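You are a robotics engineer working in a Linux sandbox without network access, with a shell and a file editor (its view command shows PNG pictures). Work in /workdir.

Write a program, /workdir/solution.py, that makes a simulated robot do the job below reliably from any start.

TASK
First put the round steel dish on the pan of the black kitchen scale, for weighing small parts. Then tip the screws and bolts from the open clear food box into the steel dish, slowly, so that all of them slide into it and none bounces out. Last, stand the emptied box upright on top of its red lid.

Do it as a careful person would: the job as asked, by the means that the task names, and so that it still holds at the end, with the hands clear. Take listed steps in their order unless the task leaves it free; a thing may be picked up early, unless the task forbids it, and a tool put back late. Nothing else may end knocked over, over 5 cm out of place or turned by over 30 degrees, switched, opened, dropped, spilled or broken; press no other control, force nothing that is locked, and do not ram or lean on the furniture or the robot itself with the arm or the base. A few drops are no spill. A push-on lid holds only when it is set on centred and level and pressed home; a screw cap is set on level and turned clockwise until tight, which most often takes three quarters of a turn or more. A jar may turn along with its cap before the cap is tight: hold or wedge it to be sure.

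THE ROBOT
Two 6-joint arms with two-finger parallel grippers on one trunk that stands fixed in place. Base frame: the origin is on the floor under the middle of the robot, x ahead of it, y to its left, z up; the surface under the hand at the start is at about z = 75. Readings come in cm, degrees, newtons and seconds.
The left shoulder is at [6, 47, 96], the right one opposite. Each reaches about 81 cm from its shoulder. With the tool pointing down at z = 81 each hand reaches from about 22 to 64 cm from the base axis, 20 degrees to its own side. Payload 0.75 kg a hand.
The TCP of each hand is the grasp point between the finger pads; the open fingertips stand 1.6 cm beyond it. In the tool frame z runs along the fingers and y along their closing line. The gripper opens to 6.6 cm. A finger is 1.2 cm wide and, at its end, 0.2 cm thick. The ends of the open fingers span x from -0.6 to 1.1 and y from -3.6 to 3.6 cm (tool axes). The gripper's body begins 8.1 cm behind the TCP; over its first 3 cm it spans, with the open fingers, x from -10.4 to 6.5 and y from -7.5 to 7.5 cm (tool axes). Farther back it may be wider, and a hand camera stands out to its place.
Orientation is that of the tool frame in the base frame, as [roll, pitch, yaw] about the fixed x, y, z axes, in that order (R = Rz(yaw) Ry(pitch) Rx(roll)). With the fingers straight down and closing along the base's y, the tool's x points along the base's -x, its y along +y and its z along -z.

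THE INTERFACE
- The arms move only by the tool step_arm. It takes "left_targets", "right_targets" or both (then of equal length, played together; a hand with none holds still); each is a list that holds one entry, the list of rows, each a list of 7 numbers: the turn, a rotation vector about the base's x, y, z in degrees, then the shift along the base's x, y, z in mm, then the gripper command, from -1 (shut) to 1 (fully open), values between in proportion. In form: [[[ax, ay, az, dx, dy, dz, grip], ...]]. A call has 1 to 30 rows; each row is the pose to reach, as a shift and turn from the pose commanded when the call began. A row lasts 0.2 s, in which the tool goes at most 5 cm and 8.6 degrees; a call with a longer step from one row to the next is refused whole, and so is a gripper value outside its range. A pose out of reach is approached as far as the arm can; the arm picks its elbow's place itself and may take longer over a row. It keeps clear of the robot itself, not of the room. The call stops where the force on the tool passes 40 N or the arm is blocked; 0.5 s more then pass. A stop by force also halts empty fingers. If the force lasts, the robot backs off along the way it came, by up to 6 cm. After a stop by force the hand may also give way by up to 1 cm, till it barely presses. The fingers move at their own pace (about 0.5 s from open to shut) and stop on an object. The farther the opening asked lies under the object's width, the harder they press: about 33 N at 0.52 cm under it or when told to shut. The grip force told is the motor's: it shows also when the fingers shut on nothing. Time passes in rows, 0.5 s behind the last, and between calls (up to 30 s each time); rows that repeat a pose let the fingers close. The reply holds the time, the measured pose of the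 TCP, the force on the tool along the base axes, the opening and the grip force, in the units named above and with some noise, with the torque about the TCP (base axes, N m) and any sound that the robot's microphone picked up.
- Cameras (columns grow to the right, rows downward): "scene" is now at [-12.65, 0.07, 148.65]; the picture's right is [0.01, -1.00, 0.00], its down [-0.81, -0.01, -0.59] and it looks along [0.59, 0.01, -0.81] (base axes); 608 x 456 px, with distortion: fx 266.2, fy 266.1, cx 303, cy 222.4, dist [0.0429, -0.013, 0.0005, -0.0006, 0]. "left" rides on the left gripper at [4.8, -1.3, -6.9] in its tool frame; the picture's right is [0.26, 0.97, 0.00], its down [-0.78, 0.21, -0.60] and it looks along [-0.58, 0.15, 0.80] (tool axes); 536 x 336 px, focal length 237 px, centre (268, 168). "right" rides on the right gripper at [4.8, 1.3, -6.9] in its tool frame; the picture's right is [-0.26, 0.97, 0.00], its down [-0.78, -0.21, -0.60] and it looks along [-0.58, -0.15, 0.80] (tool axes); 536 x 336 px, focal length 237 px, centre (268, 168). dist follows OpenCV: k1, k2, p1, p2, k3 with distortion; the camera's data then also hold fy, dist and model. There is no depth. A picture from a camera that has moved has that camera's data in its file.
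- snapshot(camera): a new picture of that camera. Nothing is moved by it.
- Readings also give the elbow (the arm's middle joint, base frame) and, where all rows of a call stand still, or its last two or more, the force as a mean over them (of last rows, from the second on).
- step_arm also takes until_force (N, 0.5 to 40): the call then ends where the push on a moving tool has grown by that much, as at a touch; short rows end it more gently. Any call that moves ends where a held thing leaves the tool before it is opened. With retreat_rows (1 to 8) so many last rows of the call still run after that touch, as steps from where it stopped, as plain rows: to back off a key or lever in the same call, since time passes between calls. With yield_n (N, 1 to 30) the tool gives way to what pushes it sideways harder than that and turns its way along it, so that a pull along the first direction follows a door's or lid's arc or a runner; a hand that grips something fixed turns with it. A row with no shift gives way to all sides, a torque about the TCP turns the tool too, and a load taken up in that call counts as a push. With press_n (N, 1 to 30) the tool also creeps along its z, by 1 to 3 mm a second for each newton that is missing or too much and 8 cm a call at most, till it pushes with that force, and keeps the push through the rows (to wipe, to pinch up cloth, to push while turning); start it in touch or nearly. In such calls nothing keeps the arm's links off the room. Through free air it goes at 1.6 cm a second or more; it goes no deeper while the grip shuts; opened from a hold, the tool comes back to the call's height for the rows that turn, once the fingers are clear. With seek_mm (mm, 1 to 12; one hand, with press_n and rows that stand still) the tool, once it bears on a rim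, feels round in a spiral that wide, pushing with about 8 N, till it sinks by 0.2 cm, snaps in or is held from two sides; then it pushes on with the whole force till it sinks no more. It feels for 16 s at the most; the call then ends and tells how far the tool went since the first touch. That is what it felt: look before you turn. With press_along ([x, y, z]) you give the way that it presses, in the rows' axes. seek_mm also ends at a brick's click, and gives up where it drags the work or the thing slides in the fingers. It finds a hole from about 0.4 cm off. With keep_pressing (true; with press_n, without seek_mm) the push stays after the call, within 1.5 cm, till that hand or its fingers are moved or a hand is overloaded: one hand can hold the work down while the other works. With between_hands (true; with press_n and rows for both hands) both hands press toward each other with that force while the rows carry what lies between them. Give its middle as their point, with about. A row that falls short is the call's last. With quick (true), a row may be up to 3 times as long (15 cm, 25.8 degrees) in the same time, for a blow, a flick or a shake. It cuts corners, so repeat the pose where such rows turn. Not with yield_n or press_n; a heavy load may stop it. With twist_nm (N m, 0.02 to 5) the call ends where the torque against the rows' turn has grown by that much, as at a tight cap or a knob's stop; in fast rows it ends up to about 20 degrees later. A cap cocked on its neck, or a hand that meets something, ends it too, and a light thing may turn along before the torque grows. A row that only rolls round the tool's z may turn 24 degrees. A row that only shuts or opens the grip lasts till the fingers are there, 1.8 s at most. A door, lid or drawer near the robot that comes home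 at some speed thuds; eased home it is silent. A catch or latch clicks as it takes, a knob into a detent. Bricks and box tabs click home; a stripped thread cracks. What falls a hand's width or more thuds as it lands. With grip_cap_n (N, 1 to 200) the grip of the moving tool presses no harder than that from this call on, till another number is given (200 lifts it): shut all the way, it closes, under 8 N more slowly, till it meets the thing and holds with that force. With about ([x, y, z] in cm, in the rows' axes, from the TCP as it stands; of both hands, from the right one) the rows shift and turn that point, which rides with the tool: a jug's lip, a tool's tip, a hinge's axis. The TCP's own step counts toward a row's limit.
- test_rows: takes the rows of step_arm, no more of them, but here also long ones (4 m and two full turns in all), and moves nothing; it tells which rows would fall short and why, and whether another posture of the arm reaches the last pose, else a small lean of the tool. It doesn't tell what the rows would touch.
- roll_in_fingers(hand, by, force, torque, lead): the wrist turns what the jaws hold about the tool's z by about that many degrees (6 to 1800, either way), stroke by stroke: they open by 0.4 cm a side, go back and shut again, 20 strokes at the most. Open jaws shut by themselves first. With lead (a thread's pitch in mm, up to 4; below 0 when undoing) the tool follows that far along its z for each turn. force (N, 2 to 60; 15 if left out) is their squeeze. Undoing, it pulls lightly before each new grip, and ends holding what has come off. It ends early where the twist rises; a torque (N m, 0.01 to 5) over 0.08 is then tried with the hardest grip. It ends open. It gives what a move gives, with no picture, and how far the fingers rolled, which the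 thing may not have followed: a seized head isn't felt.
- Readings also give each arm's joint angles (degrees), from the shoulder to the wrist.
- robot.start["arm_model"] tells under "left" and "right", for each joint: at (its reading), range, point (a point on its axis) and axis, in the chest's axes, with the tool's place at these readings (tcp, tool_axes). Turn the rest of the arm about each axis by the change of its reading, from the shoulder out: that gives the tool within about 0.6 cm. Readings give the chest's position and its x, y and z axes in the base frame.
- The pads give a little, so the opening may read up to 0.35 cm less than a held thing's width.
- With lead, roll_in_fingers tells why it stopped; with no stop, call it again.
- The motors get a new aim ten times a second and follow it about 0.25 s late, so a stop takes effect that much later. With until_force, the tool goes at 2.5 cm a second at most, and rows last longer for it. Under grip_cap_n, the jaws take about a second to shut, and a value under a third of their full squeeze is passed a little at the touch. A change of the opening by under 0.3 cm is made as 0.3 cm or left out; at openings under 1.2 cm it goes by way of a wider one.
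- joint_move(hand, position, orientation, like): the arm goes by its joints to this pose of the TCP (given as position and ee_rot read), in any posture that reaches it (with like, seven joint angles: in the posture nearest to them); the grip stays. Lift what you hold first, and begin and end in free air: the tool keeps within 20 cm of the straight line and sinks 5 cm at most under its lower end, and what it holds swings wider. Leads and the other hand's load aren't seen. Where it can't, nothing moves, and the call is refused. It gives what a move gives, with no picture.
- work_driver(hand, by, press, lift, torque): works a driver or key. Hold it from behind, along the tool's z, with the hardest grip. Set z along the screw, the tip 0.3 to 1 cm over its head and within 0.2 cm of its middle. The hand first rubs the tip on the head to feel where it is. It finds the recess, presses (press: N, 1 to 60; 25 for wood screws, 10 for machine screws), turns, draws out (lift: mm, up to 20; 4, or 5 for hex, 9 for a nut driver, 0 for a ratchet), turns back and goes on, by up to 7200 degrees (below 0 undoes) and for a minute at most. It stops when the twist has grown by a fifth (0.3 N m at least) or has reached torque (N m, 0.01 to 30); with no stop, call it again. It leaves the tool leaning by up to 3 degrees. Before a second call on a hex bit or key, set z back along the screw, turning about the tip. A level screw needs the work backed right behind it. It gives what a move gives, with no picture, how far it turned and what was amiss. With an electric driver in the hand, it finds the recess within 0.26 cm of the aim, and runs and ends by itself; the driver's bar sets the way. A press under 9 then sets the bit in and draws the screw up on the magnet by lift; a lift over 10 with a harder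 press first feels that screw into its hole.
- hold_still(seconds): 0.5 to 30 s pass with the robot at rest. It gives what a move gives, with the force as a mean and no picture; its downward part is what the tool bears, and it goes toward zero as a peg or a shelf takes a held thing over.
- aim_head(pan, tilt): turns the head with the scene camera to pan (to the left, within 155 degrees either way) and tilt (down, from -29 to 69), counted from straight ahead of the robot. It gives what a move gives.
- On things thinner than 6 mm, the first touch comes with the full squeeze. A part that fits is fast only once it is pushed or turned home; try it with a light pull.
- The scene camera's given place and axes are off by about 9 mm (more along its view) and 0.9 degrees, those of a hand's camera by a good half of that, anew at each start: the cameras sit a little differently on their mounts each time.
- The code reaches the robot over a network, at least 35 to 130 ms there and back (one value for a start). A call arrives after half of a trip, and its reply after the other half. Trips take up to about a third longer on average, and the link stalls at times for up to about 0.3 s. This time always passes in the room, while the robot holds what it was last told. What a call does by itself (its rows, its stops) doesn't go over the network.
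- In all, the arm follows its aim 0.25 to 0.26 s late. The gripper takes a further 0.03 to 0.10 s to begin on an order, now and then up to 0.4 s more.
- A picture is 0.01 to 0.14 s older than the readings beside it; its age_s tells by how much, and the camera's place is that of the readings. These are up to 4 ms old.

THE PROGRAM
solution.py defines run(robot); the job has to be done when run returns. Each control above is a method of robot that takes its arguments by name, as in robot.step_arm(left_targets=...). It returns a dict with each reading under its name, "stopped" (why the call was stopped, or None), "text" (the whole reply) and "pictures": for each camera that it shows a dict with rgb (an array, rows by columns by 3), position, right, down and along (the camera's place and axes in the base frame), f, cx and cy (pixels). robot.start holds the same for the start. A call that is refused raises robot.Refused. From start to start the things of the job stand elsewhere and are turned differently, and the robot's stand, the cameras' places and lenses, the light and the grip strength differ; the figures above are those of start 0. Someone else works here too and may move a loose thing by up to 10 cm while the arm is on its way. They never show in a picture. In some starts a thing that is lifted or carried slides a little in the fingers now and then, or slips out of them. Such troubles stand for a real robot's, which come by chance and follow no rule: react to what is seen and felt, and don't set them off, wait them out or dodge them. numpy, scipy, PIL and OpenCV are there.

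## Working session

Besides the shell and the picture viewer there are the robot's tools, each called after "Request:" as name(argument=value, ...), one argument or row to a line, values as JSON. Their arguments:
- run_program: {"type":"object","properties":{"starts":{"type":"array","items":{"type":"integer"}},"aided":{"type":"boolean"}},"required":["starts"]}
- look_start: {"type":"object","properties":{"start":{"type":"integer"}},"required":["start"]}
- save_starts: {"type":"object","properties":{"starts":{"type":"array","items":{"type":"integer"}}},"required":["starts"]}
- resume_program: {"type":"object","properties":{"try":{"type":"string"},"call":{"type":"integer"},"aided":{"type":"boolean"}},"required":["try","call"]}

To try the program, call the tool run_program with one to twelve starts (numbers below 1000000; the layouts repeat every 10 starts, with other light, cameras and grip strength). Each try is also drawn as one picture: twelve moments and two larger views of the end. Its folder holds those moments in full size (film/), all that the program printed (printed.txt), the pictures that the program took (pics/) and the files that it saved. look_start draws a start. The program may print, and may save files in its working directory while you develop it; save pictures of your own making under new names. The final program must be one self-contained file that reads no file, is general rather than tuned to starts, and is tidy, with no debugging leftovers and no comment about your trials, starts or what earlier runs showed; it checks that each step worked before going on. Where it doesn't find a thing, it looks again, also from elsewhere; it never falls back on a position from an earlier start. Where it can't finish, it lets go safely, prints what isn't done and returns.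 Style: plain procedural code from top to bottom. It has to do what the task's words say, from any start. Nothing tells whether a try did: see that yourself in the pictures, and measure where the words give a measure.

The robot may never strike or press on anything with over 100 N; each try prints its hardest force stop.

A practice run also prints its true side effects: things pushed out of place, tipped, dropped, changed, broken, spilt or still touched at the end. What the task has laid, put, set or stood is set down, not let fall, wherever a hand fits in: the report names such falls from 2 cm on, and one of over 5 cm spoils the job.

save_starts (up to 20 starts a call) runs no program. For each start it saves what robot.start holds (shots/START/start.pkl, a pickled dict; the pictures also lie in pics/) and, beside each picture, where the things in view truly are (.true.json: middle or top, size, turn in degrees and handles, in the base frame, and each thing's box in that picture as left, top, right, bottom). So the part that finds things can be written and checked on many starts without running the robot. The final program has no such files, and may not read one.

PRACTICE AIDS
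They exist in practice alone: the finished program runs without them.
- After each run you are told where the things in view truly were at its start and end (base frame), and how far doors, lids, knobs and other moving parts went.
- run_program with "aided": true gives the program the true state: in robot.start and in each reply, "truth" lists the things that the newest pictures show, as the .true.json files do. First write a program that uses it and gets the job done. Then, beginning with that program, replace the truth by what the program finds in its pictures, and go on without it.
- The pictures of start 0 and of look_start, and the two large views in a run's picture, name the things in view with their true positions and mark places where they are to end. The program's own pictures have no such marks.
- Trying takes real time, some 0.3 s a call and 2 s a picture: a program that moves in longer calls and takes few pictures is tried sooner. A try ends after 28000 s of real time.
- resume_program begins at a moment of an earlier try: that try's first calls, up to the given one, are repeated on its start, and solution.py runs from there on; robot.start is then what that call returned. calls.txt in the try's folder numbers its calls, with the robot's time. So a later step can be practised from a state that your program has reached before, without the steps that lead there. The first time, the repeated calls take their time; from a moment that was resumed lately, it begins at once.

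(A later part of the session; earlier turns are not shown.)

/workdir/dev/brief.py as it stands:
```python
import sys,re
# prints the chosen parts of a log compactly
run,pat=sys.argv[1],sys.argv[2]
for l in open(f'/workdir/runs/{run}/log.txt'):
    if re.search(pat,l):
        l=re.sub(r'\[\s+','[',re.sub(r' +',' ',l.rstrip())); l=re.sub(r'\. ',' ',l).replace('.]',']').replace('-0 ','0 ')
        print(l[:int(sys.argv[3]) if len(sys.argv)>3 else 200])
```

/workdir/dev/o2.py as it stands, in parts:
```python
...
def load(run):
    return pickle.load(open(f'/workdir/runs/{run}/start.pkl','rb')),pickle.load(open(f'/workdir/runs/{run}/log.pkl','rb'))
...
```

Request:
run_program(
  starts=[20,21,22,23,24,25,26,27,28,29],
  aided=true,
)

```text
start 20: the program ran to its end; ended at 293 s after 189 calls; force stops 0; side effects: none; picture: runs/011_start20/film.png
truly, at the start (base frame, cm): steel parts dish middle [36.4, -27.5, 77.1], turned -144.0 degrees; kitchen scale pan top [41.8, -1.0, 76.8], turned -90.0 degrees; food box middle [38.0, 18.0, 78.0], turned 0.0 degrees; steel bolt middle [38.3, 19.2, 75.6], turned -90.0 degrees; brass bolt middle [35.2, 19.2, 75.6], turned -90.0 degrees; nylon wing screw middle [41.0, 18.0, 75.7], turned -90.0 degrees; nylon wing screw middle [32.6, 17.1, 75.7], turned -90.0 degrees; lid middle [57.0, 19.9, 76.3], turned -90.0 degrees; kitchen scale middle [40.0, -1.0, 75.9], turned -90.0 degrees; kitchen scale tare button middle [31.4, -6.5, 76.9], slid to -0.0 (shut 0.0, open 0.2); pliers middle [55.8, -21.7, 75.8], turned -118.0 degrees
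truly, at the end (base frame, cm): steel parts dish middle [41.7, -1.4, 78.9], turned -143.0 degrees; kitchen scale pan top [41.8, -1.0, 76.8], turned -90.0 degrees; food box middle [57.4, 19.9, 80.1], turned -91.0 degrees; steel bolt middle [43.5, 0.9, 78.5], turned -145.0 degrees; brass bolt middle [42.7, 0.0, 78.5], turned -166.0 degrees; nylon wing screw middle [41.7, 3.5, 78.5], turned -49.0 degrees; nylon wing screw middle [46.0, 0.2, 78.5], turned 20.0 degrees; lid middle [57.1, 19.9, 76.3], turned -90.0 degrees; foam repair panel middle [55.0, -43.5, 75.8], turned -76.0 degrees; kitchen scale tare button middle [31.4, -6.5, 76.9], slid to -0.0 (shut 0.0, open 0.2)
truly, parts that move: kitchen scale tare button slides from 0 (shut) to 2 (open) mm: -0 at the start, -0 to -0 on the way, -0 at the end; servo tester knob turns from -120 (shut) to 120 (open) degrees: -120 at the start, -120 to -120 on the way, -120 at the end; servo tester power button slides from 0 (shut) to 2 (open) mm: -0 at the start, -0 to -0 on the way, -0 at the end; servo arm turns from -60 (shut) to 60 (open) degrees: -60 at the start, -60 to -60 on the way, -60 at the end; compartment box lid turns from 0 (shut) to 181 (open) degrees: 181 at the start, 181 to 181 on the way, 181 at the end
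Done.

start 21: the program ran to its end; ended at 282 s after 173 calls; force stops 0; side effects: none; picture: runs/011_start21/film.png
truly, at the start (base frame, cm): steel parts dish middle [33.8, -27.7, 77.1], turned 20.0 degrees; kitchen scale pan top [41.8, -1.0, 76.8], turned -90.0 degrees; food box middle [38.0, 18.0, 78.0], turned 0.0 degrees; steel bolt middle [38.3, 19.2, 75.6], turned -90.0 degrees; brass bolt middle [35.2, 19.2, 75.6], turned -90.0 degrees; nylon wing screw middle [41.0, 18.0, 75.7], turned -90.0 degrees; nylon wing screw middle [32.6, 17.1, 75.7], turned -90.0 degrees; lid middle [57.0, 19.9, 76.3], turned -90.0 degrees; kitchen scale tare button middle [31.4, -6.5, 76.9], slid to -0.0 (shut 0.0, open 0.2); kitchen scale middle [40.0, -1.0, 75.9], turned -90.0 degrees; pliers middle [55.8, -21.7, 75.8], turned -118.0 degrees; foam repair panel middle [55.0, -43.5, 75.8], turned -76.0 degrees
truly, at the end (base frame, cm): steel parts dish middle [41.6, -1.0, 78.9], turned 24.0 degrees; kitchen scale pan top [41.8, -1.0, 76.8], turned -90.0 degrees; food box middle [57.1, 19.8, 80.1], turned -92.0 degrees; steel bolt middle [42.9, 1.2, 78.5], turned 148.0 degrees; brass bolt middle [44.6, 2.2, 78.6], turned -35.0 degrees; nylon wing screw middle [44.9, 2.8, 78.5], turned -90.0 degrees; nylon wing screw middle [41.6, 3.4, 78.5], turned 145.0 degrees; lid middle [57.0, 20.0, 76.3], turned -90.0 degrees; foam repair panel middle [55.0, -43.5, 75.8], turned -76.0 degrees; kitchen scale tare button middle [31.4, -6.5, 76.9], slid to -0.0 (shut 0.0, open 0.2)
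truly, parts that move: kitchen scale tare button slides from 0 (shut) to 2 (open) mm: -0 at the start, -0 to -0 on the way, -0 at the end; servo tester knob turns from -120 (shut) to 120 (open) degrees: -120 at the start, -120 to -120 on the way, -120 at the end; servo tester power button slides from 0 (shut) to 2 (open) mm: -0 at the start, -0 to -0 on the way, -0 at the end; servo arm turns from -60 (shut) to 60 (open) degrees: -60 at the start, -60 to -60 on the way, -60 at the end; compartment box lid turns from 0 (shut) to 181 (open) degrees: 181 at the start, 181 to 181 on the way, 181 at the end
Done.

start 22: the program ran to its end; ended at 285 s after 175 calls; force stops 0; side effects: none; picture: runs/011_start22/film.png
truly, at the start (base frame, cm): steel parts dish middle [35.2, -29.0, 77.1], turned 86.0 degrees; kitchen scale pan top [36.8, 4.0, 76.8], turned -90.0 degrees; food box middle [33.0, 23.0, 78.0], turned 0.0 degrees; steel bolt middle [33.3, 24.2, 75.6], turned -90.0 degrees; brass bolt middle [30.2, 24.2, 75.6], turned -90.0 degrees; nylon wing screw middle [36.0, 23.0, 75.7], turned -90.0 degrees; nylon wing screw middle [27.6, 22.1, 75.7], turned -90.0 degrees; lid middle [52.0, 24.9, 76.3], turned -90.0 degrees; kitchen scale tare button middle [26.4, -1.5, 76.9], slid to -0.0 (shut 0.0, open 0.2); pliers middle [50.8, -16.7, 75.8], turned -118.0 degrees; kitchen scale middle [35.0, 4.0, 75.9], turned -90.0 degrees; foam repair panel middle [50.0, -38.5, 75.8], turned -76.0 degrees; servo tester knob middle [68.1, -14.1, 78.6], turned to -120.0 degrees (shut -120.0, open 120.0)
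truly, at the end (base frame, cm): steel parts dish middle [36.6, 4.1, 78.9], turned 86.0 degrees; kitchen scale pan top [36.8, 4.0, 76.8], turned -90.0 degrees; food box middle [52.1, 24.4, 80.0], turned -89.0 degrees; steel bolt middle [38.7, 7.5, 78.4], turned 25.0 degrees; brass bolt middle [40.1, 7.0, 78.4], turned -69.0 degrees; nylon wing screw middle [36.8, 6.6, 78.5], turned -164.0 degrees; nylon wing screw middle [36.9, 5.4, 78.7], turned -81.0 degrees; lid middle [52.1, 24.9, 76.3], turned -90.0 degrees; foam repair panel middle [50.0, -38.5, 75.8], turned -76.0 degrees
truly, parts that move: kitchen scale tare button slides from 0 (shut) to 2 (open) mm: -0 at the start, -0 to -0 on the way, -0 at the end; servo tester knob turns from -120 (shut) to 120 (open) degrees: -120 at the start, -120 to -120 on the way, -120 at the end; servo tester power button slides from 0 (shut) to 2 (open) mm: -0 at the start, -0 to -0 on the way, -0 at the end; servo arm turns from -60 (shut) to 60 (open) degrees: -60 at the start, -60 to -60 on the way, -60 at the end; charger mode button slides from 0 (shut) to 2 (open) mm: -0 at the start, -0 to -0 on the way, -0 at the end; compartment box lid turns from 0 (shut) to 181 (open) degrees: 181 at the start, 181 to 181 on the way, 181 at the end
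Done.

start 23: the program ran to its end; ended at 296 s after 186 calls; force stops 0; side effects: none; picture: runs/011_start23/film.png
truly, at the start (base frame, cm): steel parts dish middle [25.6, -19.9, 77.1], turned -93.0 degrees; kitchen scale pan top [36.8, 9.0, 76.8], turned -90.0 degrees; food box middle [33.0, 28.0, 78.0], turned 0.0 degrees; steel bolt middle [33.3, 29.2, 75.6], turned -90.0 degrees; brass bolt middle [30.2, 29.2, 75.6], turned -90.0 degrees; nylon wing screw middle [36.0, 28.0, 75.7], turned -90.0 degrees; nylon wing screw middle [27.6, 27.1, 75.7], turned -90.0 degrees; lid middle [52.0, 29.9, 76.3], turned -90.0 degrees; kitchen scale middle [35.0, 9.0, 75.9], turned -90.0 degrees; kitchen scale tare button middle [26.4, 3.5, 76.9], slid to -0.0 (shut 0.0, open 0.2); pliers middle [50.8, -11.7, 75.8], turned -118.0 degrees
truly, at the end (base frame, cm): steel parts dish middle [37.0, 8.8, 78.9], turned -78.0 degrees; kitchen scale pan top [36.8, 9.0, 76.8], turned -90.0 degrees; food box middle [52.0, 29.8, 80.1], turned -91.0 degrees; steel bolt middle [40.2, 12.3, 78.7], turned 76.0 degrees; brass bolt middle [37.7, 9.1, 78.5], turned 71.0 degrees; nylon wing screw middle [40.3, 11.3, 78.5], turned -40.0 degrees; nylon wing screw middle [37.1, 14.5, 78.5], turned 83.0 degrees; lid middle [52.0, 29.9, 76.3], turned -90.0 degrees; foam repair panel middle [50.0, -33.5, 75.8], turned -76.0 degrees; cleaning rag middle [51.7, -56.8, 75.3], its own corners [[43.9, -44.7, 75.3], [39.6, -63.9, 75.3], [58.9, -68.3, 75.4], [63.3, -49.1, 75.3]], 100% lying open; kitchen scale middle [35.0, 9.0, 75.9], turned -90.0 degrees
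truly, parts that move: kitchen scale tare button slides from 0 (shut) to 2 (open) mm: -0 at the start, -0 to -0 on the way, -0 at the end; servo tester knob turns from -120 (shut) to 120 (open) degrees: -120 at the start, -120 to -120 on the way, -120 at the end; servo tester power button slides from 0 (shut) to 2 (open) mm: -0 at the start, -0 to -0 on the way, -0 at the end; servo arm turns from -60 (shut) to 60 (open) degrees: -60 at the start, -60 to -60 on the way, -60 at the end; compartment box lid turns from 0 (shut) to 181 (open) degrees: 181 at the start, 181 to 181 on the way, 181 at the end
Done.

start 24: the program ran to its end; ended at 284 s after 178 calls; force stops 0; side effects: none; picture: runs/011_start24/film.png
truly, at the start (base frame, cm): steel parts dish middle [37.8, -21.3, 77.1], turned -121.0 degrees; kitchen scale pan top [41.8, -1.0, 76.8], turned -90.0 degrees; food box middle [38.0, 18.0, 78.0], turned 0.0 degrees; steel bolt middle [38.3, 19.2, 75.6], turned -90.0 degrees; brass bolt middle [35.2, 19.2, 75.6], turned -90.0 degrees; nylon wing screw middle [41.0, 18.0, 75.7], turned -90.0 degrees; nylon wing screw middle [32.6, 17.1, 75.7], turned -90.0 degrees; lid middle [57.0, 19.9, 76.3], turned -90.0 degrees; kitchen scale tare button middle [31.4, -6.5, 76.9], slid to -0.0 (shut 0.0, open 0.2); kitchen scale middle [40.0, -1.0, 75.9], turned -90.0 degrees; pliers middle [55.8, -21.7, 75.8], turned -118.0 degrees
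truly, at the end (base frame, cm): steel parts dish middle [41.5, -0.8, 78.9], turned -119.0 degrees; kitchen scale pan top [41.8, -1.0, 76.8], turned -90.0 degrees; food box middle [57.6, 19.7, 80.1], turned -90.0 degrees; steel bolt middle [44.3, 3.6, 78.6], turned -128.0 degrees; brass bolt middle [44.7, 1.9, 78.5], turned 177.0 degrees; nylon wing screw middle [42.5, 4.6, 78.5], turned -107.0 degrees; nylon wing screw middle [41.9, 4.2, 78.5], turned 92.0 degrees; lid middle [57.1, 19.9, 76.3], turned -90.0 degrees; foam repair panel middle [55.0, -43.5, 75.8], turned -76.0 degrees; kitchen scale tare button middle [31.4, -6.5, 76.9], slid to -0.0 (shut 0.0, open 0.2)
truly, parts that move: kitchen scale tare button slides from 0 (shut) to 2 (open) mm: -0 at the start, -0 to -0 on the way, -0 at the end; servo tester knob turns from -120 (shut) to 120 (open) degrees: -120 at the start, -120 to -120 on the way, -120 at the end; servo tester power button slides from 0 (shut) to 2 (open) mm: -0 at the start, -0 to -0 on the way, -0 at the end; servo arm turns from -60 (shut) to 60 (open) degrees: -60 at the start, -60 to -60 on the way, -60 at the end; compartment box lid turns from 0 (shut) to 181 (open) degrees: 181 at the start, 181 to 181 on the way, 181 at the end
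Done.

start 25: the program ran to its end; ended at 279 s after 170 calls; force stops 0; side effects: none; picture: runs/011_start25/film.png
truly, at the start (base frame, cm): steel parts dish middle [32.2, -20.5, 77.1], turned -62.0 degrees; kitchen scale pan top [36.8, 4.0, 76.8], turned -90.0 degrees; food box middle [33.0, 23.0, 78.0], turned 0.0 degrees; steel bolt middle [33.3, 24.2, 75.6], turned -90.0 degrees; brass bolt middle [30.2, 24.2, 75.6], turned -90.0 degrees; nylon wing screw middle [36.0, 23.0, 75.7], turned -90.0 degrees; nylon wing screw middle [27.6, 22.1, 75.7], turned -90.0 degrees; lid middle [52.0, 24.9, 76.3], turned -90.0 degrees; kitchen scale middle [35.0, 4.0, 75.9], turned -90.0 degrees; kitchen scale tare button middle [26.4, -1.5, 76.9], slid to -0.0 (shut 0.0, open 0.2); pliers middle [50.8, -16.7, 75.8], turned -118.0 degrees
truly, at the end (base frame, cm): steel parts dish middle [36.3, 4.0, 78.9], turned -58.0 degrees; kitchen scale pan top [36.8, 4.0, 76.8], turned -90.0 degrees; food box middle [52.1, 24.6, 80.0], turned -90.0 degrees; steel bolt middle [35.5, 6.5, 78.7], turned 144.0 degrees; brass bolt middle [35.1, 5.7, 78.4], turned 30.0 degrees; nylon wing screw middle [38.1, 7.5, 78.5], turned 30.0 degrees; nylon wing screw middle [40.4, 7.6, 78.5], turned 46.0 degrees; lid middle [52.0, 24.9, 76.3], turned -90.0 degrees; foam repair panel middle [50.0, -38.5, 75.8], turned -76.0 degrees
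truly, parts that move: kitchen scale tare button slides from 0 (shut) to 2 (open) mm: -0 at the start, -0 to -0 on the way, -0 at the end; servo tester knob turns from -120 (shut) to 120 (open) degrees: -120 at the start, -120 to -120 on the way, -120 at the end; servo tester power button slides from 0 (shut) to 2 (open) mm: -0 at the start, -0 to -0 on the way, -0 at the end; servo arm turns from -60 (shut) to 60 (open) degrees: -60 at the start, -60 to -60 on the way, -60 at the end; compartment box lid turns from 0 (shut) to 181 (open) degrees: 181 at the start, 181 to 181 on the way, 181 at the end
Done.

start 26: the program ran to its end; ended at 284 s after 175 calls; force stops 0; side effects: none; picture: runs/011_start26/film.png
truly, at the start (base frame, cm): steel parts dish middle [33.6, -28.5, 77.1], turned 33.0 degrees; kitchen scale pan top [41.8, -1.0, 76.8], turned -90.0 degrees; food box middle [38.0, 18.0, 78.0], turned 0.0 degrees; steel bolt middle [38.3, 19.2, 75.6], turned -90.0 degrees; brass bolt middle [35.2, 19.2, 75.6], turned -90.0 degrees; nylon wing screw middle [41.0, 18.0, 75.7], turned -90.0 degrees; nylon wing screw middle [32.6, 17.1, 75.7], turned -90.0 degrees; lid middle [57.0, 19.9, 76.3], turned -90.0 degrees; kitchen scale tare button middle [31.4, -6.5, 76.9], slid to -0.0 (shut 0.0, open 0.2); kitchen scale middle [40.0, -1.0, 75.9], turned -90.0 degrees; pliers middle [55.8, -21.7, 75.8], turned -118.0 degrees
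truly, at the end (base frame, cm): steel parts dish middle [42.3, -1.2, 78.9], turned 40.0 degrees; kitchen scale pan top [41.8, -1.0, 76.8], turned -90.0 degrees; food box middle [57.2, 19.7, 80.0], turned -91.0 degrees; steel bolt middle [41.9, 3.0, 78.5], turned -78.0 degrees; brass bolt middle [43.8, 2.0, 78.5], turned 133.0 degrees; nylon wing screw middle [39.2, 0.4, 78.5], turned 167.0 degrees; nylon wing screw middle [44.9, 2.1, 78.5], turned -4.0 degrees; lid middle [57.0, 19.9, 76.3], turned -90.0 degrees; foam repair panel middle [55.0, -43.5, 75.8], turned -76.0 degrees; kitchen scale tare button middle [31.4, -6.5, 76.9], slid to -0.0 (shut 0.0, open 0.2)
truly, parts that move: kitchen scale tare button slides from 0 (shut) to 2 (open) mm: -0 at the start, -0 to -0 on the way, -0 at the end; servo tester knob turns from -120 (shut) to 120 (open) degrees: -120 at the start, -120 to -120 on the way, -120 at the end; servo tester power button slides from 0 (shut) to 2 (open) mm: -0 at the start, -0 to -0 on the way, -0 at the end; servo arm turns from -60 (shut) to 60 (open) degrees: -60 at the start, -60 to -60 on the way, -60 at the end; compartment box lid turns from 0 (shut) to 181 (open) degrees: 181 at the start, 181 to 181 on the way, 181 at the end
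Done.

start 27: the program ran to its end; ended at 271 s after 175 calls; force stops 0; side effects: none; picture: runs/011_start27/film.png
truly, at the start (base frame, cm): steel parts dish middle [38.0, -27.2, 77.1], turned -119.0 degrees; kitchen scale pan top [41.8, -1.0, 76.8], turned -90.0 degrees; food box middle [38.0, 18.0, 78.0], turned 0.0 degrees; steel bolt middle [38.3, 19.2, 75.6], turned -90.0 degrees; brass bolt middle [35.2, 19.2, 75.6], turned -90.0 degrees; nylon wing screw middle [41.0, 18.0, 75.7], turned -90.0 degrees; nylon wing screw middle [32.6, 17.1, 75.7], turned -90.0 degrees; lid middle [57.0, 19.9, 76.3], turned -90.0 degrees; kitchen scale tare button middle [31.4, -6.5, 76.9], slid to -0.0 (shut 0.0, open 0.2); kitchen scale middle [40.0, -1.0, 75.9], turned -90.0 degrees; pliers middle [55.8, -21.7, 75.8], turned -118.0 degrees
truly, at the end (base frame, cm): steel parts dish middle [41.4, -1.0, 78.9], turned -123.0 degrees; kitchen scale pan top [41.8, -1.0, 76.8], turned -90.0 degrees; food box middle [57.0, 19.7, 79.8], turned -90.0 degrees; steel bolt middle [41.7, 2.4, 78.5], turned -49.0 degrees; brass bolt middle [44.9, 0.4, 78.7], turned 90.0 degrees; nylon wing screw middle [44.8, 1.0, 78.5], turned -103.0 degrees; nylon wing screw middle [43.2, 3.4, 78.5], turned -128.0 degrees; lid middle [57.0, 20.0, 76.3], turned -90.0 degrees; foam repair panel middle [55.0, -43.5, 75.8], turned -76.0 degrees; kitchen scale tare button middle [31.4, -6.5, 76.9], slid to -0.0 (shut 0.0, open 0.2)
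truly, parts that move: kitchen scale tare button slides from 0 (shut) to 2 (open) mm: -0 at the start, -0 to -0 on the way, -0 at the end; servo tester knob turns from -120 (shut) to 120 (open) degrees: -120 at the start, -120 to -120 on the way, -120 at the end; servo tester power button slides from 0 (shut) to 2 (open) mm: -0 at the start, -0 to -0 on the way, -0 at the end; servo arm turns from -60 (shut) to 60 (open) degrees: -60 at the start, -60 to -60 on the way, -60 at the end; compartment box lid turns from 0 (shut) to 181 (open) degrees: 181 at the start, 181 to 181 on the way, 181 at the end
Done.

start 28: the program ran to its end; ended at 274 s after 173 calls; force stops 0; side effects: none; picture: runs/011_start28/film.png
truly, at the start (base frame, cm): steel parts dish middle [29.0, -30.3, 77.1], turned -134.0 degrees; kitchen scale pan top [36.8, 4.0, 76.8], turned -90.0 degrees; food box middle [33.0, 23.0, 78.0], turned 0.0 degrees; steel bolt middle [33.3, 24.2, 75.6], turned -90.0 degrees; brass bolt middle [30.2, 24.2, 75.6], turned -90.0 degrees; nylon wing screw middle [36.0, 23.0, 75.7], turned -90.0 degrees; nylon wing screw middle [27.6, 22.1, 75.7], turned -90.0 degrees; lid middle [52.0, 24.9, 76.3], turned -90.0 degrees; kitchen scale middle [35.0, 4.0, 75.9], turned -90.0 degrees; kitchen scale tare button middle [26.4, -1.5, 76.9], slid to -0.0 (shut 0.0, open 0.2); pliers middle [50.8, -16.7, 75.8], turned -118.0 degrees; foam repair panel middle [50.0, -38.5, 75.8], turned -76.0 degrees
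truly, at the end (base frame, cm): steel parts dish middle [36.9, 4.3, 78.9], turned -130.0 degrees; kitchen scale pan top [36.8, 4.0, 76.8], turned -90.0 degrees; food box middle [52.0, 24.7, 80.1], turned -91.0 degrees; steel bolt middle [40.5, 5.4, 78.7], turned -32.0 degrees; brass bolt middle [40.6, 6.0, 78.4], turned -59.0 degrees; nylon wing screw middle [39.5, 6.9, 78.5], turned 108.0 degrees; nylon wing screw middle [33.3, 7.1, 78.5], turned -131.0 degrees; lid middle [52.0, 24.9, 76.3], turned -90.0 degrees; foam repair panel middle [50.0, -38.5, 75.8], turned -76.0 degrees
truly, parts that move: kitchen scale tare button slides from 0 (shut) to 2 (open) mm: -0 at the start, -0 to -0 on the way, -0 at the end; servo tester power button slides from 0 (shut) to 2 (open) mm: -0 at the start, -0 to -0 on the way, -0 at the end; servo tester knob turns from -120 (shut) to 120 (open) degrees: -120 at the start, -120 to -120 on the way, -120 at the end; servo arm turns from -60 (shut) to 60 (open) degrees: -60 at the start, -60 to -60 on the way, -60 at the end; compartment box lid turns from 0 (shut) to 181 (open) degrees: 181 at the start, 181 to 181 on the way, 181 at the end
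Done.

start 29: the program ran to its end; ended at 278 s after 175 calls; force stops 0; side effects: none; picture: runs/011_start29/film.png
truly, at the start (base frame, cm): steel parts dish middle [28.9, -25.9, 77.1], turned -179.0 degrees; kitchen scale pan top [36.8, -1.0, 76.8], turned -90.0 degrees; food box middle [33.0, 18.0, 78.0], turned 0.0 degrees; steel bolt middle [33.3, 19.2, 75.6], turned -90.0 degrees; brass bolt middle [30.2, 19.2, 75.6], turned -90.0 degrees; nylon wing screw middle [36.0, 18.0, 75.7], turned -90.0 degrees; lid middle [52.0, 19.9, 76.3], turned -90.0 degrees; kitchen scale middle [35.0, -1.0, 75.9], turned -90.0 degrees; kitchen scale tare button middle [26.4, -6.5, 76.9], slid to -0.0 (shut 0.0, open 0.2); pliers middle [50.8, -21.7, 75.8], turned -118.0 degrees
truly, at the end (base frame, cm): steel parts dish middle [36.3, -0.7, 78.9], turned -179.0 degrees; kitchen scale pan top [36.8, -1.0, 76.8], turned -90.0 degrees; food box middle [52.1, 19.7, 80.0], turned -90.0 degrees; steel bolt middle [35.9, 1.1, 78.5], turned -20.0 degrees; brass bolt middle [38.4, 3.8, 78.5], turned 160.0 degrees; nylon wing screw middle [41.4, -1.5, 78.5], turned 157.0 degrees; nylon wing screw middle [34.9, 1.3, 78.5], turned -19.0 degrees; lid middle [52.0, 19.9, 76.3], turned -90.0 degrees; foam repair panel middle [50.0, -43.5, 75.8], turned -76.0 degrees; cross screwdriver middle [60.5, 55.6, 75.7], turned 120.0 degrees; kitchen scale tare button middle [26.4, -6.5, 76.9], slid to -0.0 (shut 0.0, open 0.2); pliers middle [50.8, -21.7, 75.8], turned -118.0 degrees
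truly, parts that move: kitchen scale tare button slides from 0 (shut) to 2 (open) mm: -0 at the start, -0 to -0 on the way, -0 at the end; servo tester knob turns from -120 (shut) to 120 (open) degrees: -120 at the start, -120 to -120 on the way, -120 at the end; servo tester power button slides from 0 (shut) to 2 (open) mm: -0 at the start, -0 to -0 on the way, -0 at the end; servo arm turns from -60 (shut) to 60 (open) degrees: -60 at the start, -60 to -60 on the way, -60 at the end; compartment box lid turns from 0 (shut) to 181 (open) degrees: 181 at the start, 181 to 181 on the way, 181 at the end
Done.
```

```bash
cd /workdir && for s in 20 21 22 23 24 25 26 27 28 29; do echo "== $s: $(grep -c 'LOOK right pick_up' runs/011_start$s/log.txt) right close-in looks, $(grep -c 'LOOK left pick_up' runs/011_start$s/log.txt) left; $(grep -c 'LOOK.*set_on_seat' runs/011_start$s/log.txt) seat looks; seek $(grep -c 'LOOK.*seek' runs/011_start$s/log.txt); $(grep 'screws seen' runs/011_start$s/log.txt)"; done; python dev/brief.py 011_start20 'LOOK|locate|observe' 190 | head -70
```

```text
== 20: 2 right close-in looks, 2 left; 3 seat looks; seek 0;      screws seen False
== 21: 2 right close-in looks, 2 left; 2 seat looks; seek 0;      screws seen False
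== 22: 2 right close-in looks, 2 left; 2 seat looks; seek 0;      screws seen False
== 23: 4 right close-in looks, 2 left; 2 seat looks; seek 0;      screws seen False
== 24: 2 right close-in looks, 2 left; 2 seat looks; seek 0;      screws seen False
== 25: 2 right close-in looks, 2 left; 2 seat looks; seek 0;      screws seen False
== 26: 2 right close-in looks, 2 left; 2 seat looks; seek 0;      screws seen False
== 27: 2 right close-in looks, 2 left; 2 seat looks; seek 0;      screws seen False
== 28: 2 right close-in looks, 2 left; 2 seat looks; seek 0;      screws seen False
== 29: 2 right close-in looks, 2 left; 2 seat looks; seek 0;      screws seen False
#0 call 7 t11.3 LOOK scene survey
 locate True s56 s56 s22 | scale [43.1 -1 75.9] h0 t0
 locate True l66 l66 l66 | lid [59.9 19.2 76.5] h-90 t4 ERR [2.9 -0.7 0.2] true t3 low 75.0
 locate True d47 d22 d19 | dish [38.2 -27.5 77.1] h0 t0 ERR [1.8 0 0 ] true t0 low 75.0
 locate True b32 b19 b32 | box [40 18.2 78.1] h0 t0 ERR [2 0.2 0.1] true t0 low 75.0
#1 call 12 t22.1 LOOK left calibrate/look_at
 observe ['scale', 'lid', 'box'] s29 l55 d0 b30 | scale [41.9 -0.4 75.9] h0 t0 ERR [1.9 0.6 0 ] true t0 low 75.0 | lid [58.8 20.7 76.5] h-90 t4 ERR [1.8 0.8 0.2] true t3 low 75.0 | dish [37.
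#2 call 17 t30.3 LOOK left calibrate/look_at
 observe ['scale', 'lid', 'dish', 'box'] s39 l56 d42 b28 | scale [41.4 -0.6 75.9] h0 t0 ERR [1.4 0.4 0 ] true t0 low 75.0 | lid [58 20.3 76.5] h-90 t3 ERR [1 0.4 0.2] true t3 low 75.0 | dish
#3 call 23 t40.1 LOOK left calibrate/look_at
 observe ['scale', 'lid', 'dish', 'box'] s42 l60 d41 b39 | scale [40.6 -0.7 75.9] h0 t0 ERR [0.6 0.3 0 ] true t0 low 75.0 | lid [57.3 20.3 76.4] h-90 t3 ERR [0.3 0.4 0.1] true t3 low 75.0 | 
#4 call 28 t47.7 LOOK left calibrate/look_at
 observe ['scale', 'lid', 'box'] s59 l64 d0 b33 | scale [40.5 -0.7 75.9] h1 t0 ERR [0.5 0.3 0 ] true t0 low 75.0 | lid [57.3 20.3 76.4] h-90 t3 ERR [0.3 0.4 0.1] true t3 low 75.0 | dish [37 
#5 call 36 t61.3 LOOK right calibrate/look_at
 observe ['scale', 'lid', 'box'] s41 l38 d0 b24 | scale [40.3 -0.9 75.9] h0 t0 ERR [0.3 0.1 0 ] true t0 low 75.0 | lid [57.2 20.1 76.3] h-90 t3 ERR [0.2 0.2 0 ] true t3 low 75.0 | dish [36.8
#6 call 41 t69.6 LOOK right calibrate/look_at
 observe ['scale', 'dish', 'box'] s30 l0 d36 b31 | scale [40.1 -1 75.9] h0 t0 ERR [0.1 0 0 ] true t0 low 75.0 | lid [57.1 19.9 76.3] h-90 t3 ERR [0.1 0 0 ] true t3 low 75.0 | dish [36.4 -27.
#7 call 45 t75.1 LOOK right calibrate/look_at
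 observe ['scale', 'lid', 'dish', 'box'] s47 l41 d49 b22 | scale [40.2 -0.9 75.9] h0 t0 ERR [0.2 0.1 0 ] true t0 low 75.0 | lid [57.2 20.1 76.3] h-90 t3 ERR [0.2 0.2 0 ] true t3 low 75.0 | d
#8 call 53 t86.7 LOOK right pick_up/close_in
 locate True d57 d56 | dish [36.6 -27.7 77.1] h0 t0 ERR [0.2 -0.2 0 ] true t0 low 75.0
#9 call 57 t91.1 LOOK right pick_up/close_in
 locate True d54 d54 | dish [36.6 -27.7 77.1] h0 t0 ERR [0.2 -0.2 0 ] true t0 low 75.0
#10 call 64 t100.6 LOOK scene
 observe ['dish'] d43 | dish [36.3 -27.3 81.5] h2 t2 ERR [0.1 -0.3 0 ] true t2 low 79.1
#11 call 69 t107.8 LOOK scene set_on_seat
 observe ['dish'] d47 | dish [42.8 -0.7 81.1] h-1 t1 ERR [0.5 0 -0.5] true t2 low 79.2
 locate True s52 s52 | scale [40.2 -1 75.9] h0 t0 ERR [0.2 0 0 ] true t0 low 75.0
#12 call 73 t111.9 LOOK scene set_on_seat
 observe ['dish'] d51 | dish [42.2 -1 81.6] h0 t1 ERR [0.3 0.1 -0.8] true t3 low 79.7
 locate True s49 s50 | scale [40.2 -1 75.9] h0 t0 ERR [0.2 0 0 ] true t0 low 75.0
#13 call 87 t132.4 LOOK scene survey
 locate True s52 s55 s55 s54 s25 | scale [40.2 -1 75.9] h0 t0
 locate True l65 l66 l66 l66 l66 | lid [57.1 19.9 76.3] h-90 t3 ERR [0.1 0 0 ] true t3 low 75.0
 locate True d51 d52 d52 d25 d19 | dish [41.4 -1.6 78.9] h1 t0 ERR [-0.3 -0.2 0 ] true t0 low 76.8
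 locate True b30 b33 b33 b19 b19 | box [38 18 78.1] h0 t0 ERR [0 0 0.1] true t0 low 75.0
#14 call 92 t142.8 LOOK left pick_up/close_in
 locate True b33 b31 | box [38 18 78.1] h0 t0 ERR [0 0 0.1] true t0 low 75.0
#15 call 95 t146.3 LOOK left pick_up/close_in
 locate True b34 b33 | box [38 17.9 78.1] h0 t0 ERR [0 -0.1 0.1] true t0 low 75.0
#16 call 107 t165.1 LOOK right pour
 observe ['box'] b42 | box [38.4 17.8 83 ] h1 t1 ERR [0 0 0.2] true t1 low 79.7
#17 call 115 t180.3 LOOK right pour
 observe ['dish'] d48 | dish [41.6 -1.5 78.9] h1 t0 ERR [-0.1 -0.1 0 ] true t0 low 76.8
 observe ['box'] b29 | box [36.9 -4.1 90.8] h-5 t61 ERR [0 0.2 0 ] true t61 low 81.4
#18 call 119 t185.7 LOOK right pour
 observe ['box'] b29 | box [37.6 -4.2 87.2] h-5 t61 ERR [0.3 0.2 0 ] true t60 low 78.0
#19 call 123 t191.3 LOOK right pour
 observe ['box'] b31 | box [37.6 -3.1 87.4] h-12 t71 ERR [0.3 0.3 0 ] true t69 low 78.0
#20 call 127 t197.0 LOOK right pour
 observe ['box'] b26 | box [38.3 -2.3 87.6] h-20 t80 ERR [0.3 0.3 0 ] true t78 low 78.3
#21 call 131 t202.8 LOOK right pour
 observe ['box'] b28 | box [38.7 -1.2 88.4] h-27 t89 ERR [0 0.4 0 ] true t89 low 79.4
#22 call 135 t208.9 LOOK right pour
 observe ['box'] b23 | box [39.4 -0.1 88.4] h-39 t100 ERR [0.1 0.2 0 ] true t100 low 79.1
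#23 call 139 t214.8 LOOK right pour
 observe ['box'] b28 | box [40 1.2 88.3] h-48 t110 ERR [0.2 0.3 -0.1] true t111 low 79.0
#24 call 157 t248.8 LOOK right is_empty/look_at_held_box/look_at
 observe ['box'] b38 | box [37.7 20.3 83.1] h-90 t3 ERR [0.1 0 0 ] true t4 low 79.5
#25 call 165 t259.2 LOOK right set_on_seat/look_at_held_box/look_at
 observe ['box'] b35 | box [56.9 19.8 82.9] h-90 t0 ERR [0.1 -0.1 0.3] true t1 low 79.5
 locate True l41 l41 | lid [57.2 20 76.3] h-90 t3 ERR [0.2 0.1 0 ] true t3 low 75.0
#26 call 185 t293.1 LOOK scene survey
 locate True s52 s55 s55 s54 s28 | scale [40.3 -1 75.9] h0 t0
 locate True l38 l39 l39 l39 l19 | lid [57.2 20 76.3] h-90 t3 ERR [0.1 0.1 0 ] true t3 low 75.0
 locate True d48 d47 d47 d23 d25 | dish [41.6 -1.6 78.9] h1 t0 ERR [-0.1 -0.2 0 ] true t0 low 76.8
 locate True b47 b47 b47 b19 b19 | box [57.4 20 80.3] h-92 t7 ERR [0 0.1 0.2] true t6 low 76.2
```

View /workdir/runs/011_start20/film.png

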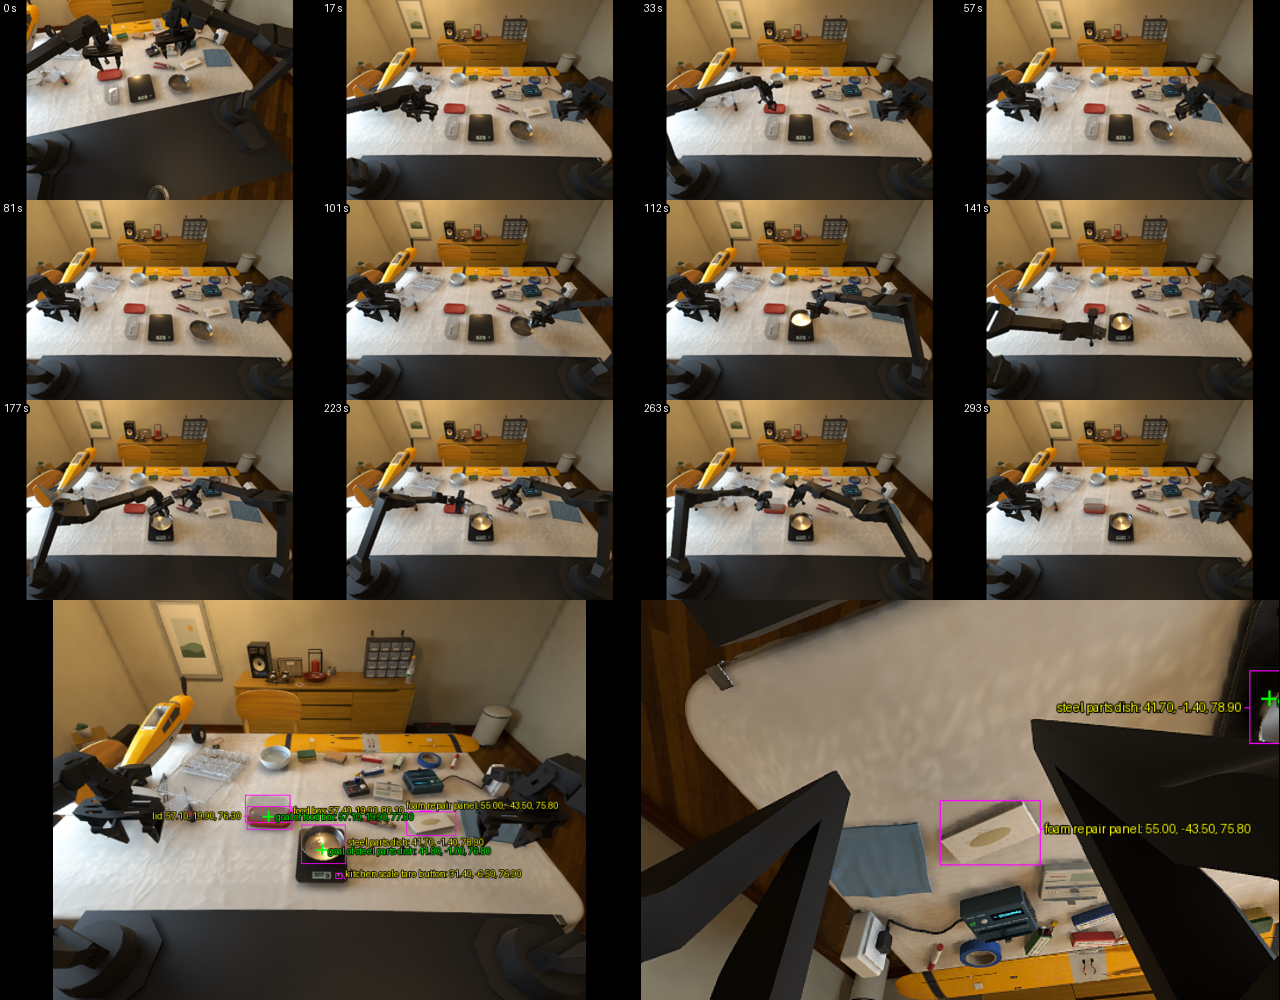

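```bash
cd /workdir && python dev/brief.py 011_start23 'LOOK right pick|locate.*dish|^  c.* r pick_up' 170 | head -32; for s in 20 21 22 23 24 25 26 27 28 29; do python dev/brief.py 011_start$s 'locate.*box' 170 | tail -1; done
```

```text
 locate True d41 d19 d23 | dish [27.4 -19.3 77.1] h0 t0 ERR [1.8 0.6 0 ] true t0 low 75.0
 c49 r pick_up [-1.7 5.6 -7 11 -0.2 0 ] n5 -> [23.2 -34.4 98.2] F[-1 -2 7] o6.6
 c50 r pick_up [-1.9 5.8 -7.1 11.3 -0.1 0.2] n5 -> [21.4 -28.4 91 ] F[1 -1 8] o6.6
#8 call 52 t86.3 LOOK right pick_up/close_in
 locate True d55 d56 | dish [25.6 -20.1 77.1] h0 t0 ERR [0 -0.2 0 ] true t0 low 75.0
 c53 r pick_up [4.3 -0.8 -6.6 0.3 -0.1 0.4] n5 -> [25.5 -29.2 84.3] F[-9 -5 4] o6.6
#9 call 55 t89.7 LOOK right pick_up/close_in
 locate True d-1 d49 | dish [26.7 -29 77.1] h0 t0 ERR [-0.1 -0.2 0 ] true t0 low 75.0
 c56 r pick_up [-3.4 -8.3 6.7 -0.9 0.1 -0.1] n6 -> [22.1 -37.2 91.2] F[12 3 -4] o6.6
#10 call 58 t93.4 LOOK right pick_up/close_in
 locate True d56 d56 | dish [26.6 -29.1 77.1] h0 t0 ERR [-0.2 -0.3 0 ] true t0 low 75.0
 c59 r pick_up [4.5 -0.9 -6.9 -0.7 0.2 -0.1] n5 -> [26.6 -38.1 84.2] F[-11 -1 5] o6.6
#11 call 61 t96.7 LOOK right pick_up/close_in
 locate True d48 d50 | dish [26.5 -29.2 77.1] h0 t0 ERR [-0.3 -0.4 0 ] true t0 low 75.0
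 c62 r pick_up [-0.1 2.2 -5.5 -0.1 0 0.2] n7 -> [26.2 -36 78.8] F[3 -1 7] o6.6
 c63 r pick_up [0 0 0 0 0 0] n4 -> [26.1 -36.1 78.7] F[-1 1 4] o0.26
 c64 r pick_up [0 0 4.3 0 0 0 ] n6 -> [26.3 -36 82.9] F[0 2 -16] o0.26 dish [26.7 -29.1 81.3] h0 t0 ERR [0.8 -0.3 -0.4] true t5 low 78.7
 locate True d54 d54 d52 d24 d17 | dish [36.7 8.6 78.9] h11 t0 ERR [-0.3 -0.2 0 ] true t0 low 76.8
 locate True d52 d52 d53 d26 d22 | dish [36.9 8.6 78.9] h11 t0 ERR [-0.1 -0.2 0 ] true t0 low 76.8
 locate True b47 b47 b47 b19 b19 | box [57.4 20 80.3] h-92 t7 ERR [0 0.1 0.2] true t6 low 76.2
 locate True b40 b40 b40 b40 b12 | box [57.6 20.1 80.1] h-94 t3 ERR [0.5 0.3 0 ] true t4 low 76.5
 locate True b48 b48 b48 b48 b48 | box [52.1 24.7 80.2] h-91 t1 ERR [0 0.3 0.2] true t2 low 76.7
 locate True b43 b43 b43 b43 b14 | box [52.3 29.6 80.2] h-91 t8 ERR [0.3 -0.2 0.1] true t6 low 76.2
 locate True b40 b41 b41 b13 b13 | box [57.6 20.2 80.3] h-92 t8 ERR [0 0.5 0.2] true t6 low 76.2
 locate True b41 b40 b41 b39 b35 | box [52.3 24.9 80.2] h-90 t8 ERR [0.2 0.3 0.2] true t5 low 76.3
 locate True b39 b40 b40 b39 b14 | box [57.5 19.6 80.2] h-92 t4 ERR [0.3 -0.1 0.2] true t5 low 76.3
 locate True b51 b51 b51 b19 b18 | box [57.1 19.9 80.1] h-92 t2 ERR [0.1 0.2 0.3] true t3 low 76.3
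 locate True b44 b44 b44 b43 b19 | box [52.4 24.7 80.1] h-91 t7 ERR [0.4 0 0 ] true t5 low 76.2
 locate True b47 b46 b46 b45 b14 | box [52.5 19.8 80.2] h-92 t6 ERR [0.4 0.1 0.2] true t5 low 76.3
```

```bash
cd /workdir && for s in 20 21 27; do echo == $s; python dev/brief.py 011_start$s '^  c.* l set_on_seat' 230; done
```

```text
== 20
 c158 l set_on_seat [9.8 -0.3 0 -1.6 -0.2 -0.3] n6 -> [43.7 22.6 83.6] F[-13 4 2] o0.26 box [47.5 20.1 82.9] h-90 t2 ERR [0.1 0.1 0 ] true t2 low 79.5
 c159 l set_on_seat [9.7 -0.3 0.2 -1.8 -0.4 -0.1] n6 -> [53.2 22.4 83.3] F[-16 4 2] o0.26 box [57 19.8 82.6] h-90 t0 ERR [0 0.1 0 ] true t1 low 79.4
 c160 l set_on_seat [0.2 0.1 0.5 -0.4 -0.1 -0.5] n2 -> [53.7 22.4 84 ] F[-5 0 -6] o0.26 box [57.6 19.8 83.4] h-90 t0 ERR [0.1 0.1 0 ] true t1 low 80.2
 c161 l set_on_seat [-0.4 0.1 -0.3 0.3 0 -0.1] n2 -> [53.1 22.6 83.3] F[17 -4 -6] o0.26 box [57 20 82.6] h-91 t1 ERR [0.1 0.1 0 ] true t1 low 79.5
 c166 l set_on_seat [0.3 0.1 -1.3 -0.3 -0.2 0.1] n3 -> [53.3 22.8 82.1] F[-3 1 5] o0.26 box [57.1 20 81.7] h-90 t0 ERR [0.1 -0.1 0.3] true t1 low 78.3
 c167 l set_on_seat [0 0 -0.4 0 0 0 ] n3 -> [53.3 22.8 81.9] F[2 -1 6] o0.26 box [57.2 20 81.5] h-90 t0 ERR [0.1 -0.1 0.3] true t1 low 78.1
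 c168 l set_on_seat [0 0 -4 0 0 0] n25 -> [53.4 22.7 81.2] F[7 -2 1] o0.26 box [57.2 20 81 ] h-90 t1 ERR [0 -0.1 0.4] true t2 low 77.4 stopped in row 9 (left hand): the force on the tool changed by as much as was asked; the comman
 c169 l set_on_seat [0 0 -0.4 0 0 0 ] n3 -> [53.5 22.7 81.2] F[2 -1 10] o0.26 box [57.3 20 81 ] h-90 t1 ERR [0.1 -0.1 0.4] true t2 low 77.4
 c170 l set_on_seat [0 0 -4 0 0 0] n25 -> [53.7 22.6 81.2] F[7 -2 3] o0.26 box [57.5 19.8 81 ] h-90 t2 ERR [0 -0.2 0.3] true t3 low 77.4 stopped in row 8 (left hand): the force on the tool changed by as much as was asked; the comm
 c171 l set_on_seat [0 0 0 0 0 0] n4 -> [53.7 22.6 81.2] F[4 -1 0] o2.37
 c172 l set_on_seat [-1.2 4 6.8 0 0 0 ] n5 -> [52.5 26.7 87.4] F[15 -3 -7] o2.37
 c173 l set_on_seat [0 0 0 0 0 0] n4 -> [52.3 26.8 87.4] F[8 -2 -6] o6.55
== 21
 c146 l set_on_seat [9.6 0 -0.2 2.5 0.3 0.6] n6 -> [43.6 22.7 83.5] F[-14 5 1] o0.24 box [47.4 20.3 83.4] h-91 t4 ERR [0.5 0.5 0 ] true t5 low 79.6
 c147 l set_on_seat [9.8 0 -0.2 3.6 -0.2 1.7] n6 -> [53 22.7 83.2] F[-17 6 0] o0.24 box [56.9 20.3 83 ] h-90 t1 ERR [0.4 0.4 0.6] true t5 low 78.7
 c148 l set_on_seat [0.4 -0.2 0.2 0.5 -0.3 1 ] n2 -> [53.5 22.4 83.3] F[-18 8 1] o0.24 box [57.3 20.1 83.1] h-89 t1 ERR [0.3 0.4 0.5] true t5 low 78.7
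 c152 l set_on_seat [0 0 -1 -4.4 -0.3 0.2] n3 -> [53.6 22.7 82.3] F[4 -2 5] o0.24 box [57.5 20.2 82 ] h-89 t1 ERR [0.3 0.1 0.3] true t4 low 78.4
 c153 l set_on_seat [-0.2 -0.2 -0.2 -0.1 0.9 -0.9] n2 -> [53.4 22.6 82.1] F[-16 5 2] o0.24 box [57.2 20 81.8] h-90 t1 ERR [0.2 0.2 0.3] true t3 low 78.2
 c154 l set_on_seat [0 0 -0.4 0 0 0 ] n3 -> [53.6 22.6 81.8] F[4 -2 5] o0.24 box [57.4 20 81.5] h-90 t1 ERR [0.2 0.1 0.2] true t3 low 77.9
 c155 l set_on_seat [0 0 -4 0 0 0] n25 -> [53.6 22.7 80.9] F[-9 3 0] o0.24 box [57.4 20.1 80.6] h-90 t1 ERR [0.3 0.2 0.2] true t4 low 77.0 stopped in row 10 (left hand): the force on the tool changed by as much as was asked; the c
 c156 l set_on_seat [0 0 0 0 0 0] n4 -> [53.6 22.7 80.9] F[-3 1 -1] o2.33
 c157 l set_on_seat [-1.3 3.8 6.9 0 0 0 ] n5 -> [52.1 26.1 87.7] F[17 -5 -6] o2.33
 c158 l set_on_seat [0 0 0 0 0 0] n4 -> [52 26.2 87.7] F[10 -5 -4] o6.55
== 27
 c148 l set_on_seat [9.7 -0.1 0.2 -0.1 -0.3 0.1] n6 -> [43.3 22.5 84.3] F[-12 5 1] o0.3 box [47.3 19.8 82.7] h-90 t1 ERR [0.1 0.2 0 ] true t1 low 79.6
 c149 l set_on_seat [9.7 0.1 0.5 0 -0.6 0.2] n6 -> [52.9 22.6 84.4] F[-16 4 1] o0.3 box [56.9 20 82.8] h-90 t0 ERR [0 0.2 0 ] true t1 low 79.7
 c150 l set_on_seat [0.1 -0.1 0.4 -0.1 -0.4 -0.5] n2 -> [53.1 22.6 84.7] F[-2 0 -8] o0.3 box [57.1 19.9 83.2] h-90 t0 ERR [0 0.2 0.1] true t0 low 80.0
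 c154 l set_on_seat [-0.1 0.2 -1.8 -0.3 0.3 0.3] n4 -> [52.8 22.7 82.9] F[3 -2 5] o0.3 box [56.7 19.9 81.6] h-90 t0 ERR [-0.2 0 0.3] true t0 low 78.2
 c155 l set_on_seat [0 0 -0.4 0 0 0 ] n3 -> [52.8 22.7 82.4] F[2 0 4] o0.3 box [56.8 19.8 81.1] h-90 t0 ERR [-0.1 -0.1 0.3] true t0 low 77.8
 c156 l set_on_seat [0 0 -4 0 0 0] n25 -> [52.9 22.7 81.8] F[6 -1 2] o0.3 box [56.9 19.8 80.5] h-90 t0 ERR [-0.1 -0.1 0.3] true t1 low 77.2 stopped in row 9 (left hand): the force on the tool changed by as much as was asked; the c
 c157 l set_on_seat [0 0 0 0 0 0] n4 -> [52.9 22.7 81.8] F[6 -1 1] o2.29
 c158 l set_on_seat [-1.3 3.3 7.2 0 0 0 ] n5 -> [51.7 26.1 88.5] F[16 -5 -4] o2.29
 c159 l set_on_seat [0 0 0 0 0 0] n4 -> [51.6 26.1 88.5] F[12 -4 -4] o6.59
```

```bash
cd /workdir && cat > dev/z1.py <<'E'
import pickle,cv2,numpy as np,sys
sys.path.insert(0,'dev')
ims=[]
for s in (20,22,23,27):
    L=pickle.load(open(f'runs/011_start{s}/log.pkl','rb'))
    row=[]
    for e in (L[-2],L[-1]):
        t=e['truth']; t=t['things'] if isinstance(t,dict) else t
        b=[x for x in t if x['name']=='lid'][0]
        if s==20: print(b, [x for x in t if x['name']=='food box'][0])
        im=e['pic']['rgb']
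        import main as M
        p=e['pic']; d=np.array(b['centre'])+[0,0,2]-p['position']
        u=p['cx']+p['f']*(d@p['right'])/(d@p['along']); v=p['cy']+p['f']*(d@p['down'])/(d@p['along'])
        r=45 if e['cam']=='scene' else 110
        c=cv2.getRectSubPix(im,(2*r,int(1.5*r)),(float(u),float(v)))
        row.append(cv2.resize(c,(400,300),interpolation=cv2.INTER_CUBIC))
    ims.append(np.vstack(row))
cv2.imwrite('m.png',np.hstack(ims)[...,::-1])
E
python dev/z1.py
```

```text
{'name': 'lid', 'centre': [57.0, 19.9, 76.3], 'size': [17.0, 9.8, 1.7], 'yaw': -90.0, 'tilt': 3, 'foot_top_z': [75.0, 77.7]} {'name': 'food box', 'centre': [56.8, 19.9, 82.6], 'size': [16.2, 9.0, 6.1], 'yaw': -91.0, 'tilt': 1, 'foot_top_z': [79.5, 85.8]}
{'name': 'lid', 'centre': [57.1, 19.9, 76.3], 'size': [17.0, 9.8, 1.7], 'yaw': -90.0, 'tilt': 3, 'foot_top_z': [75.0, 77.7]} {'name': 'food box', 'centre': [57.4, 19.9, 80.1], 'size': [16.2, 9.0, 6.1], 'yaw': -91.0, 'tilt': 6, 'foot_top_z': [76.2, 84.1]}
```

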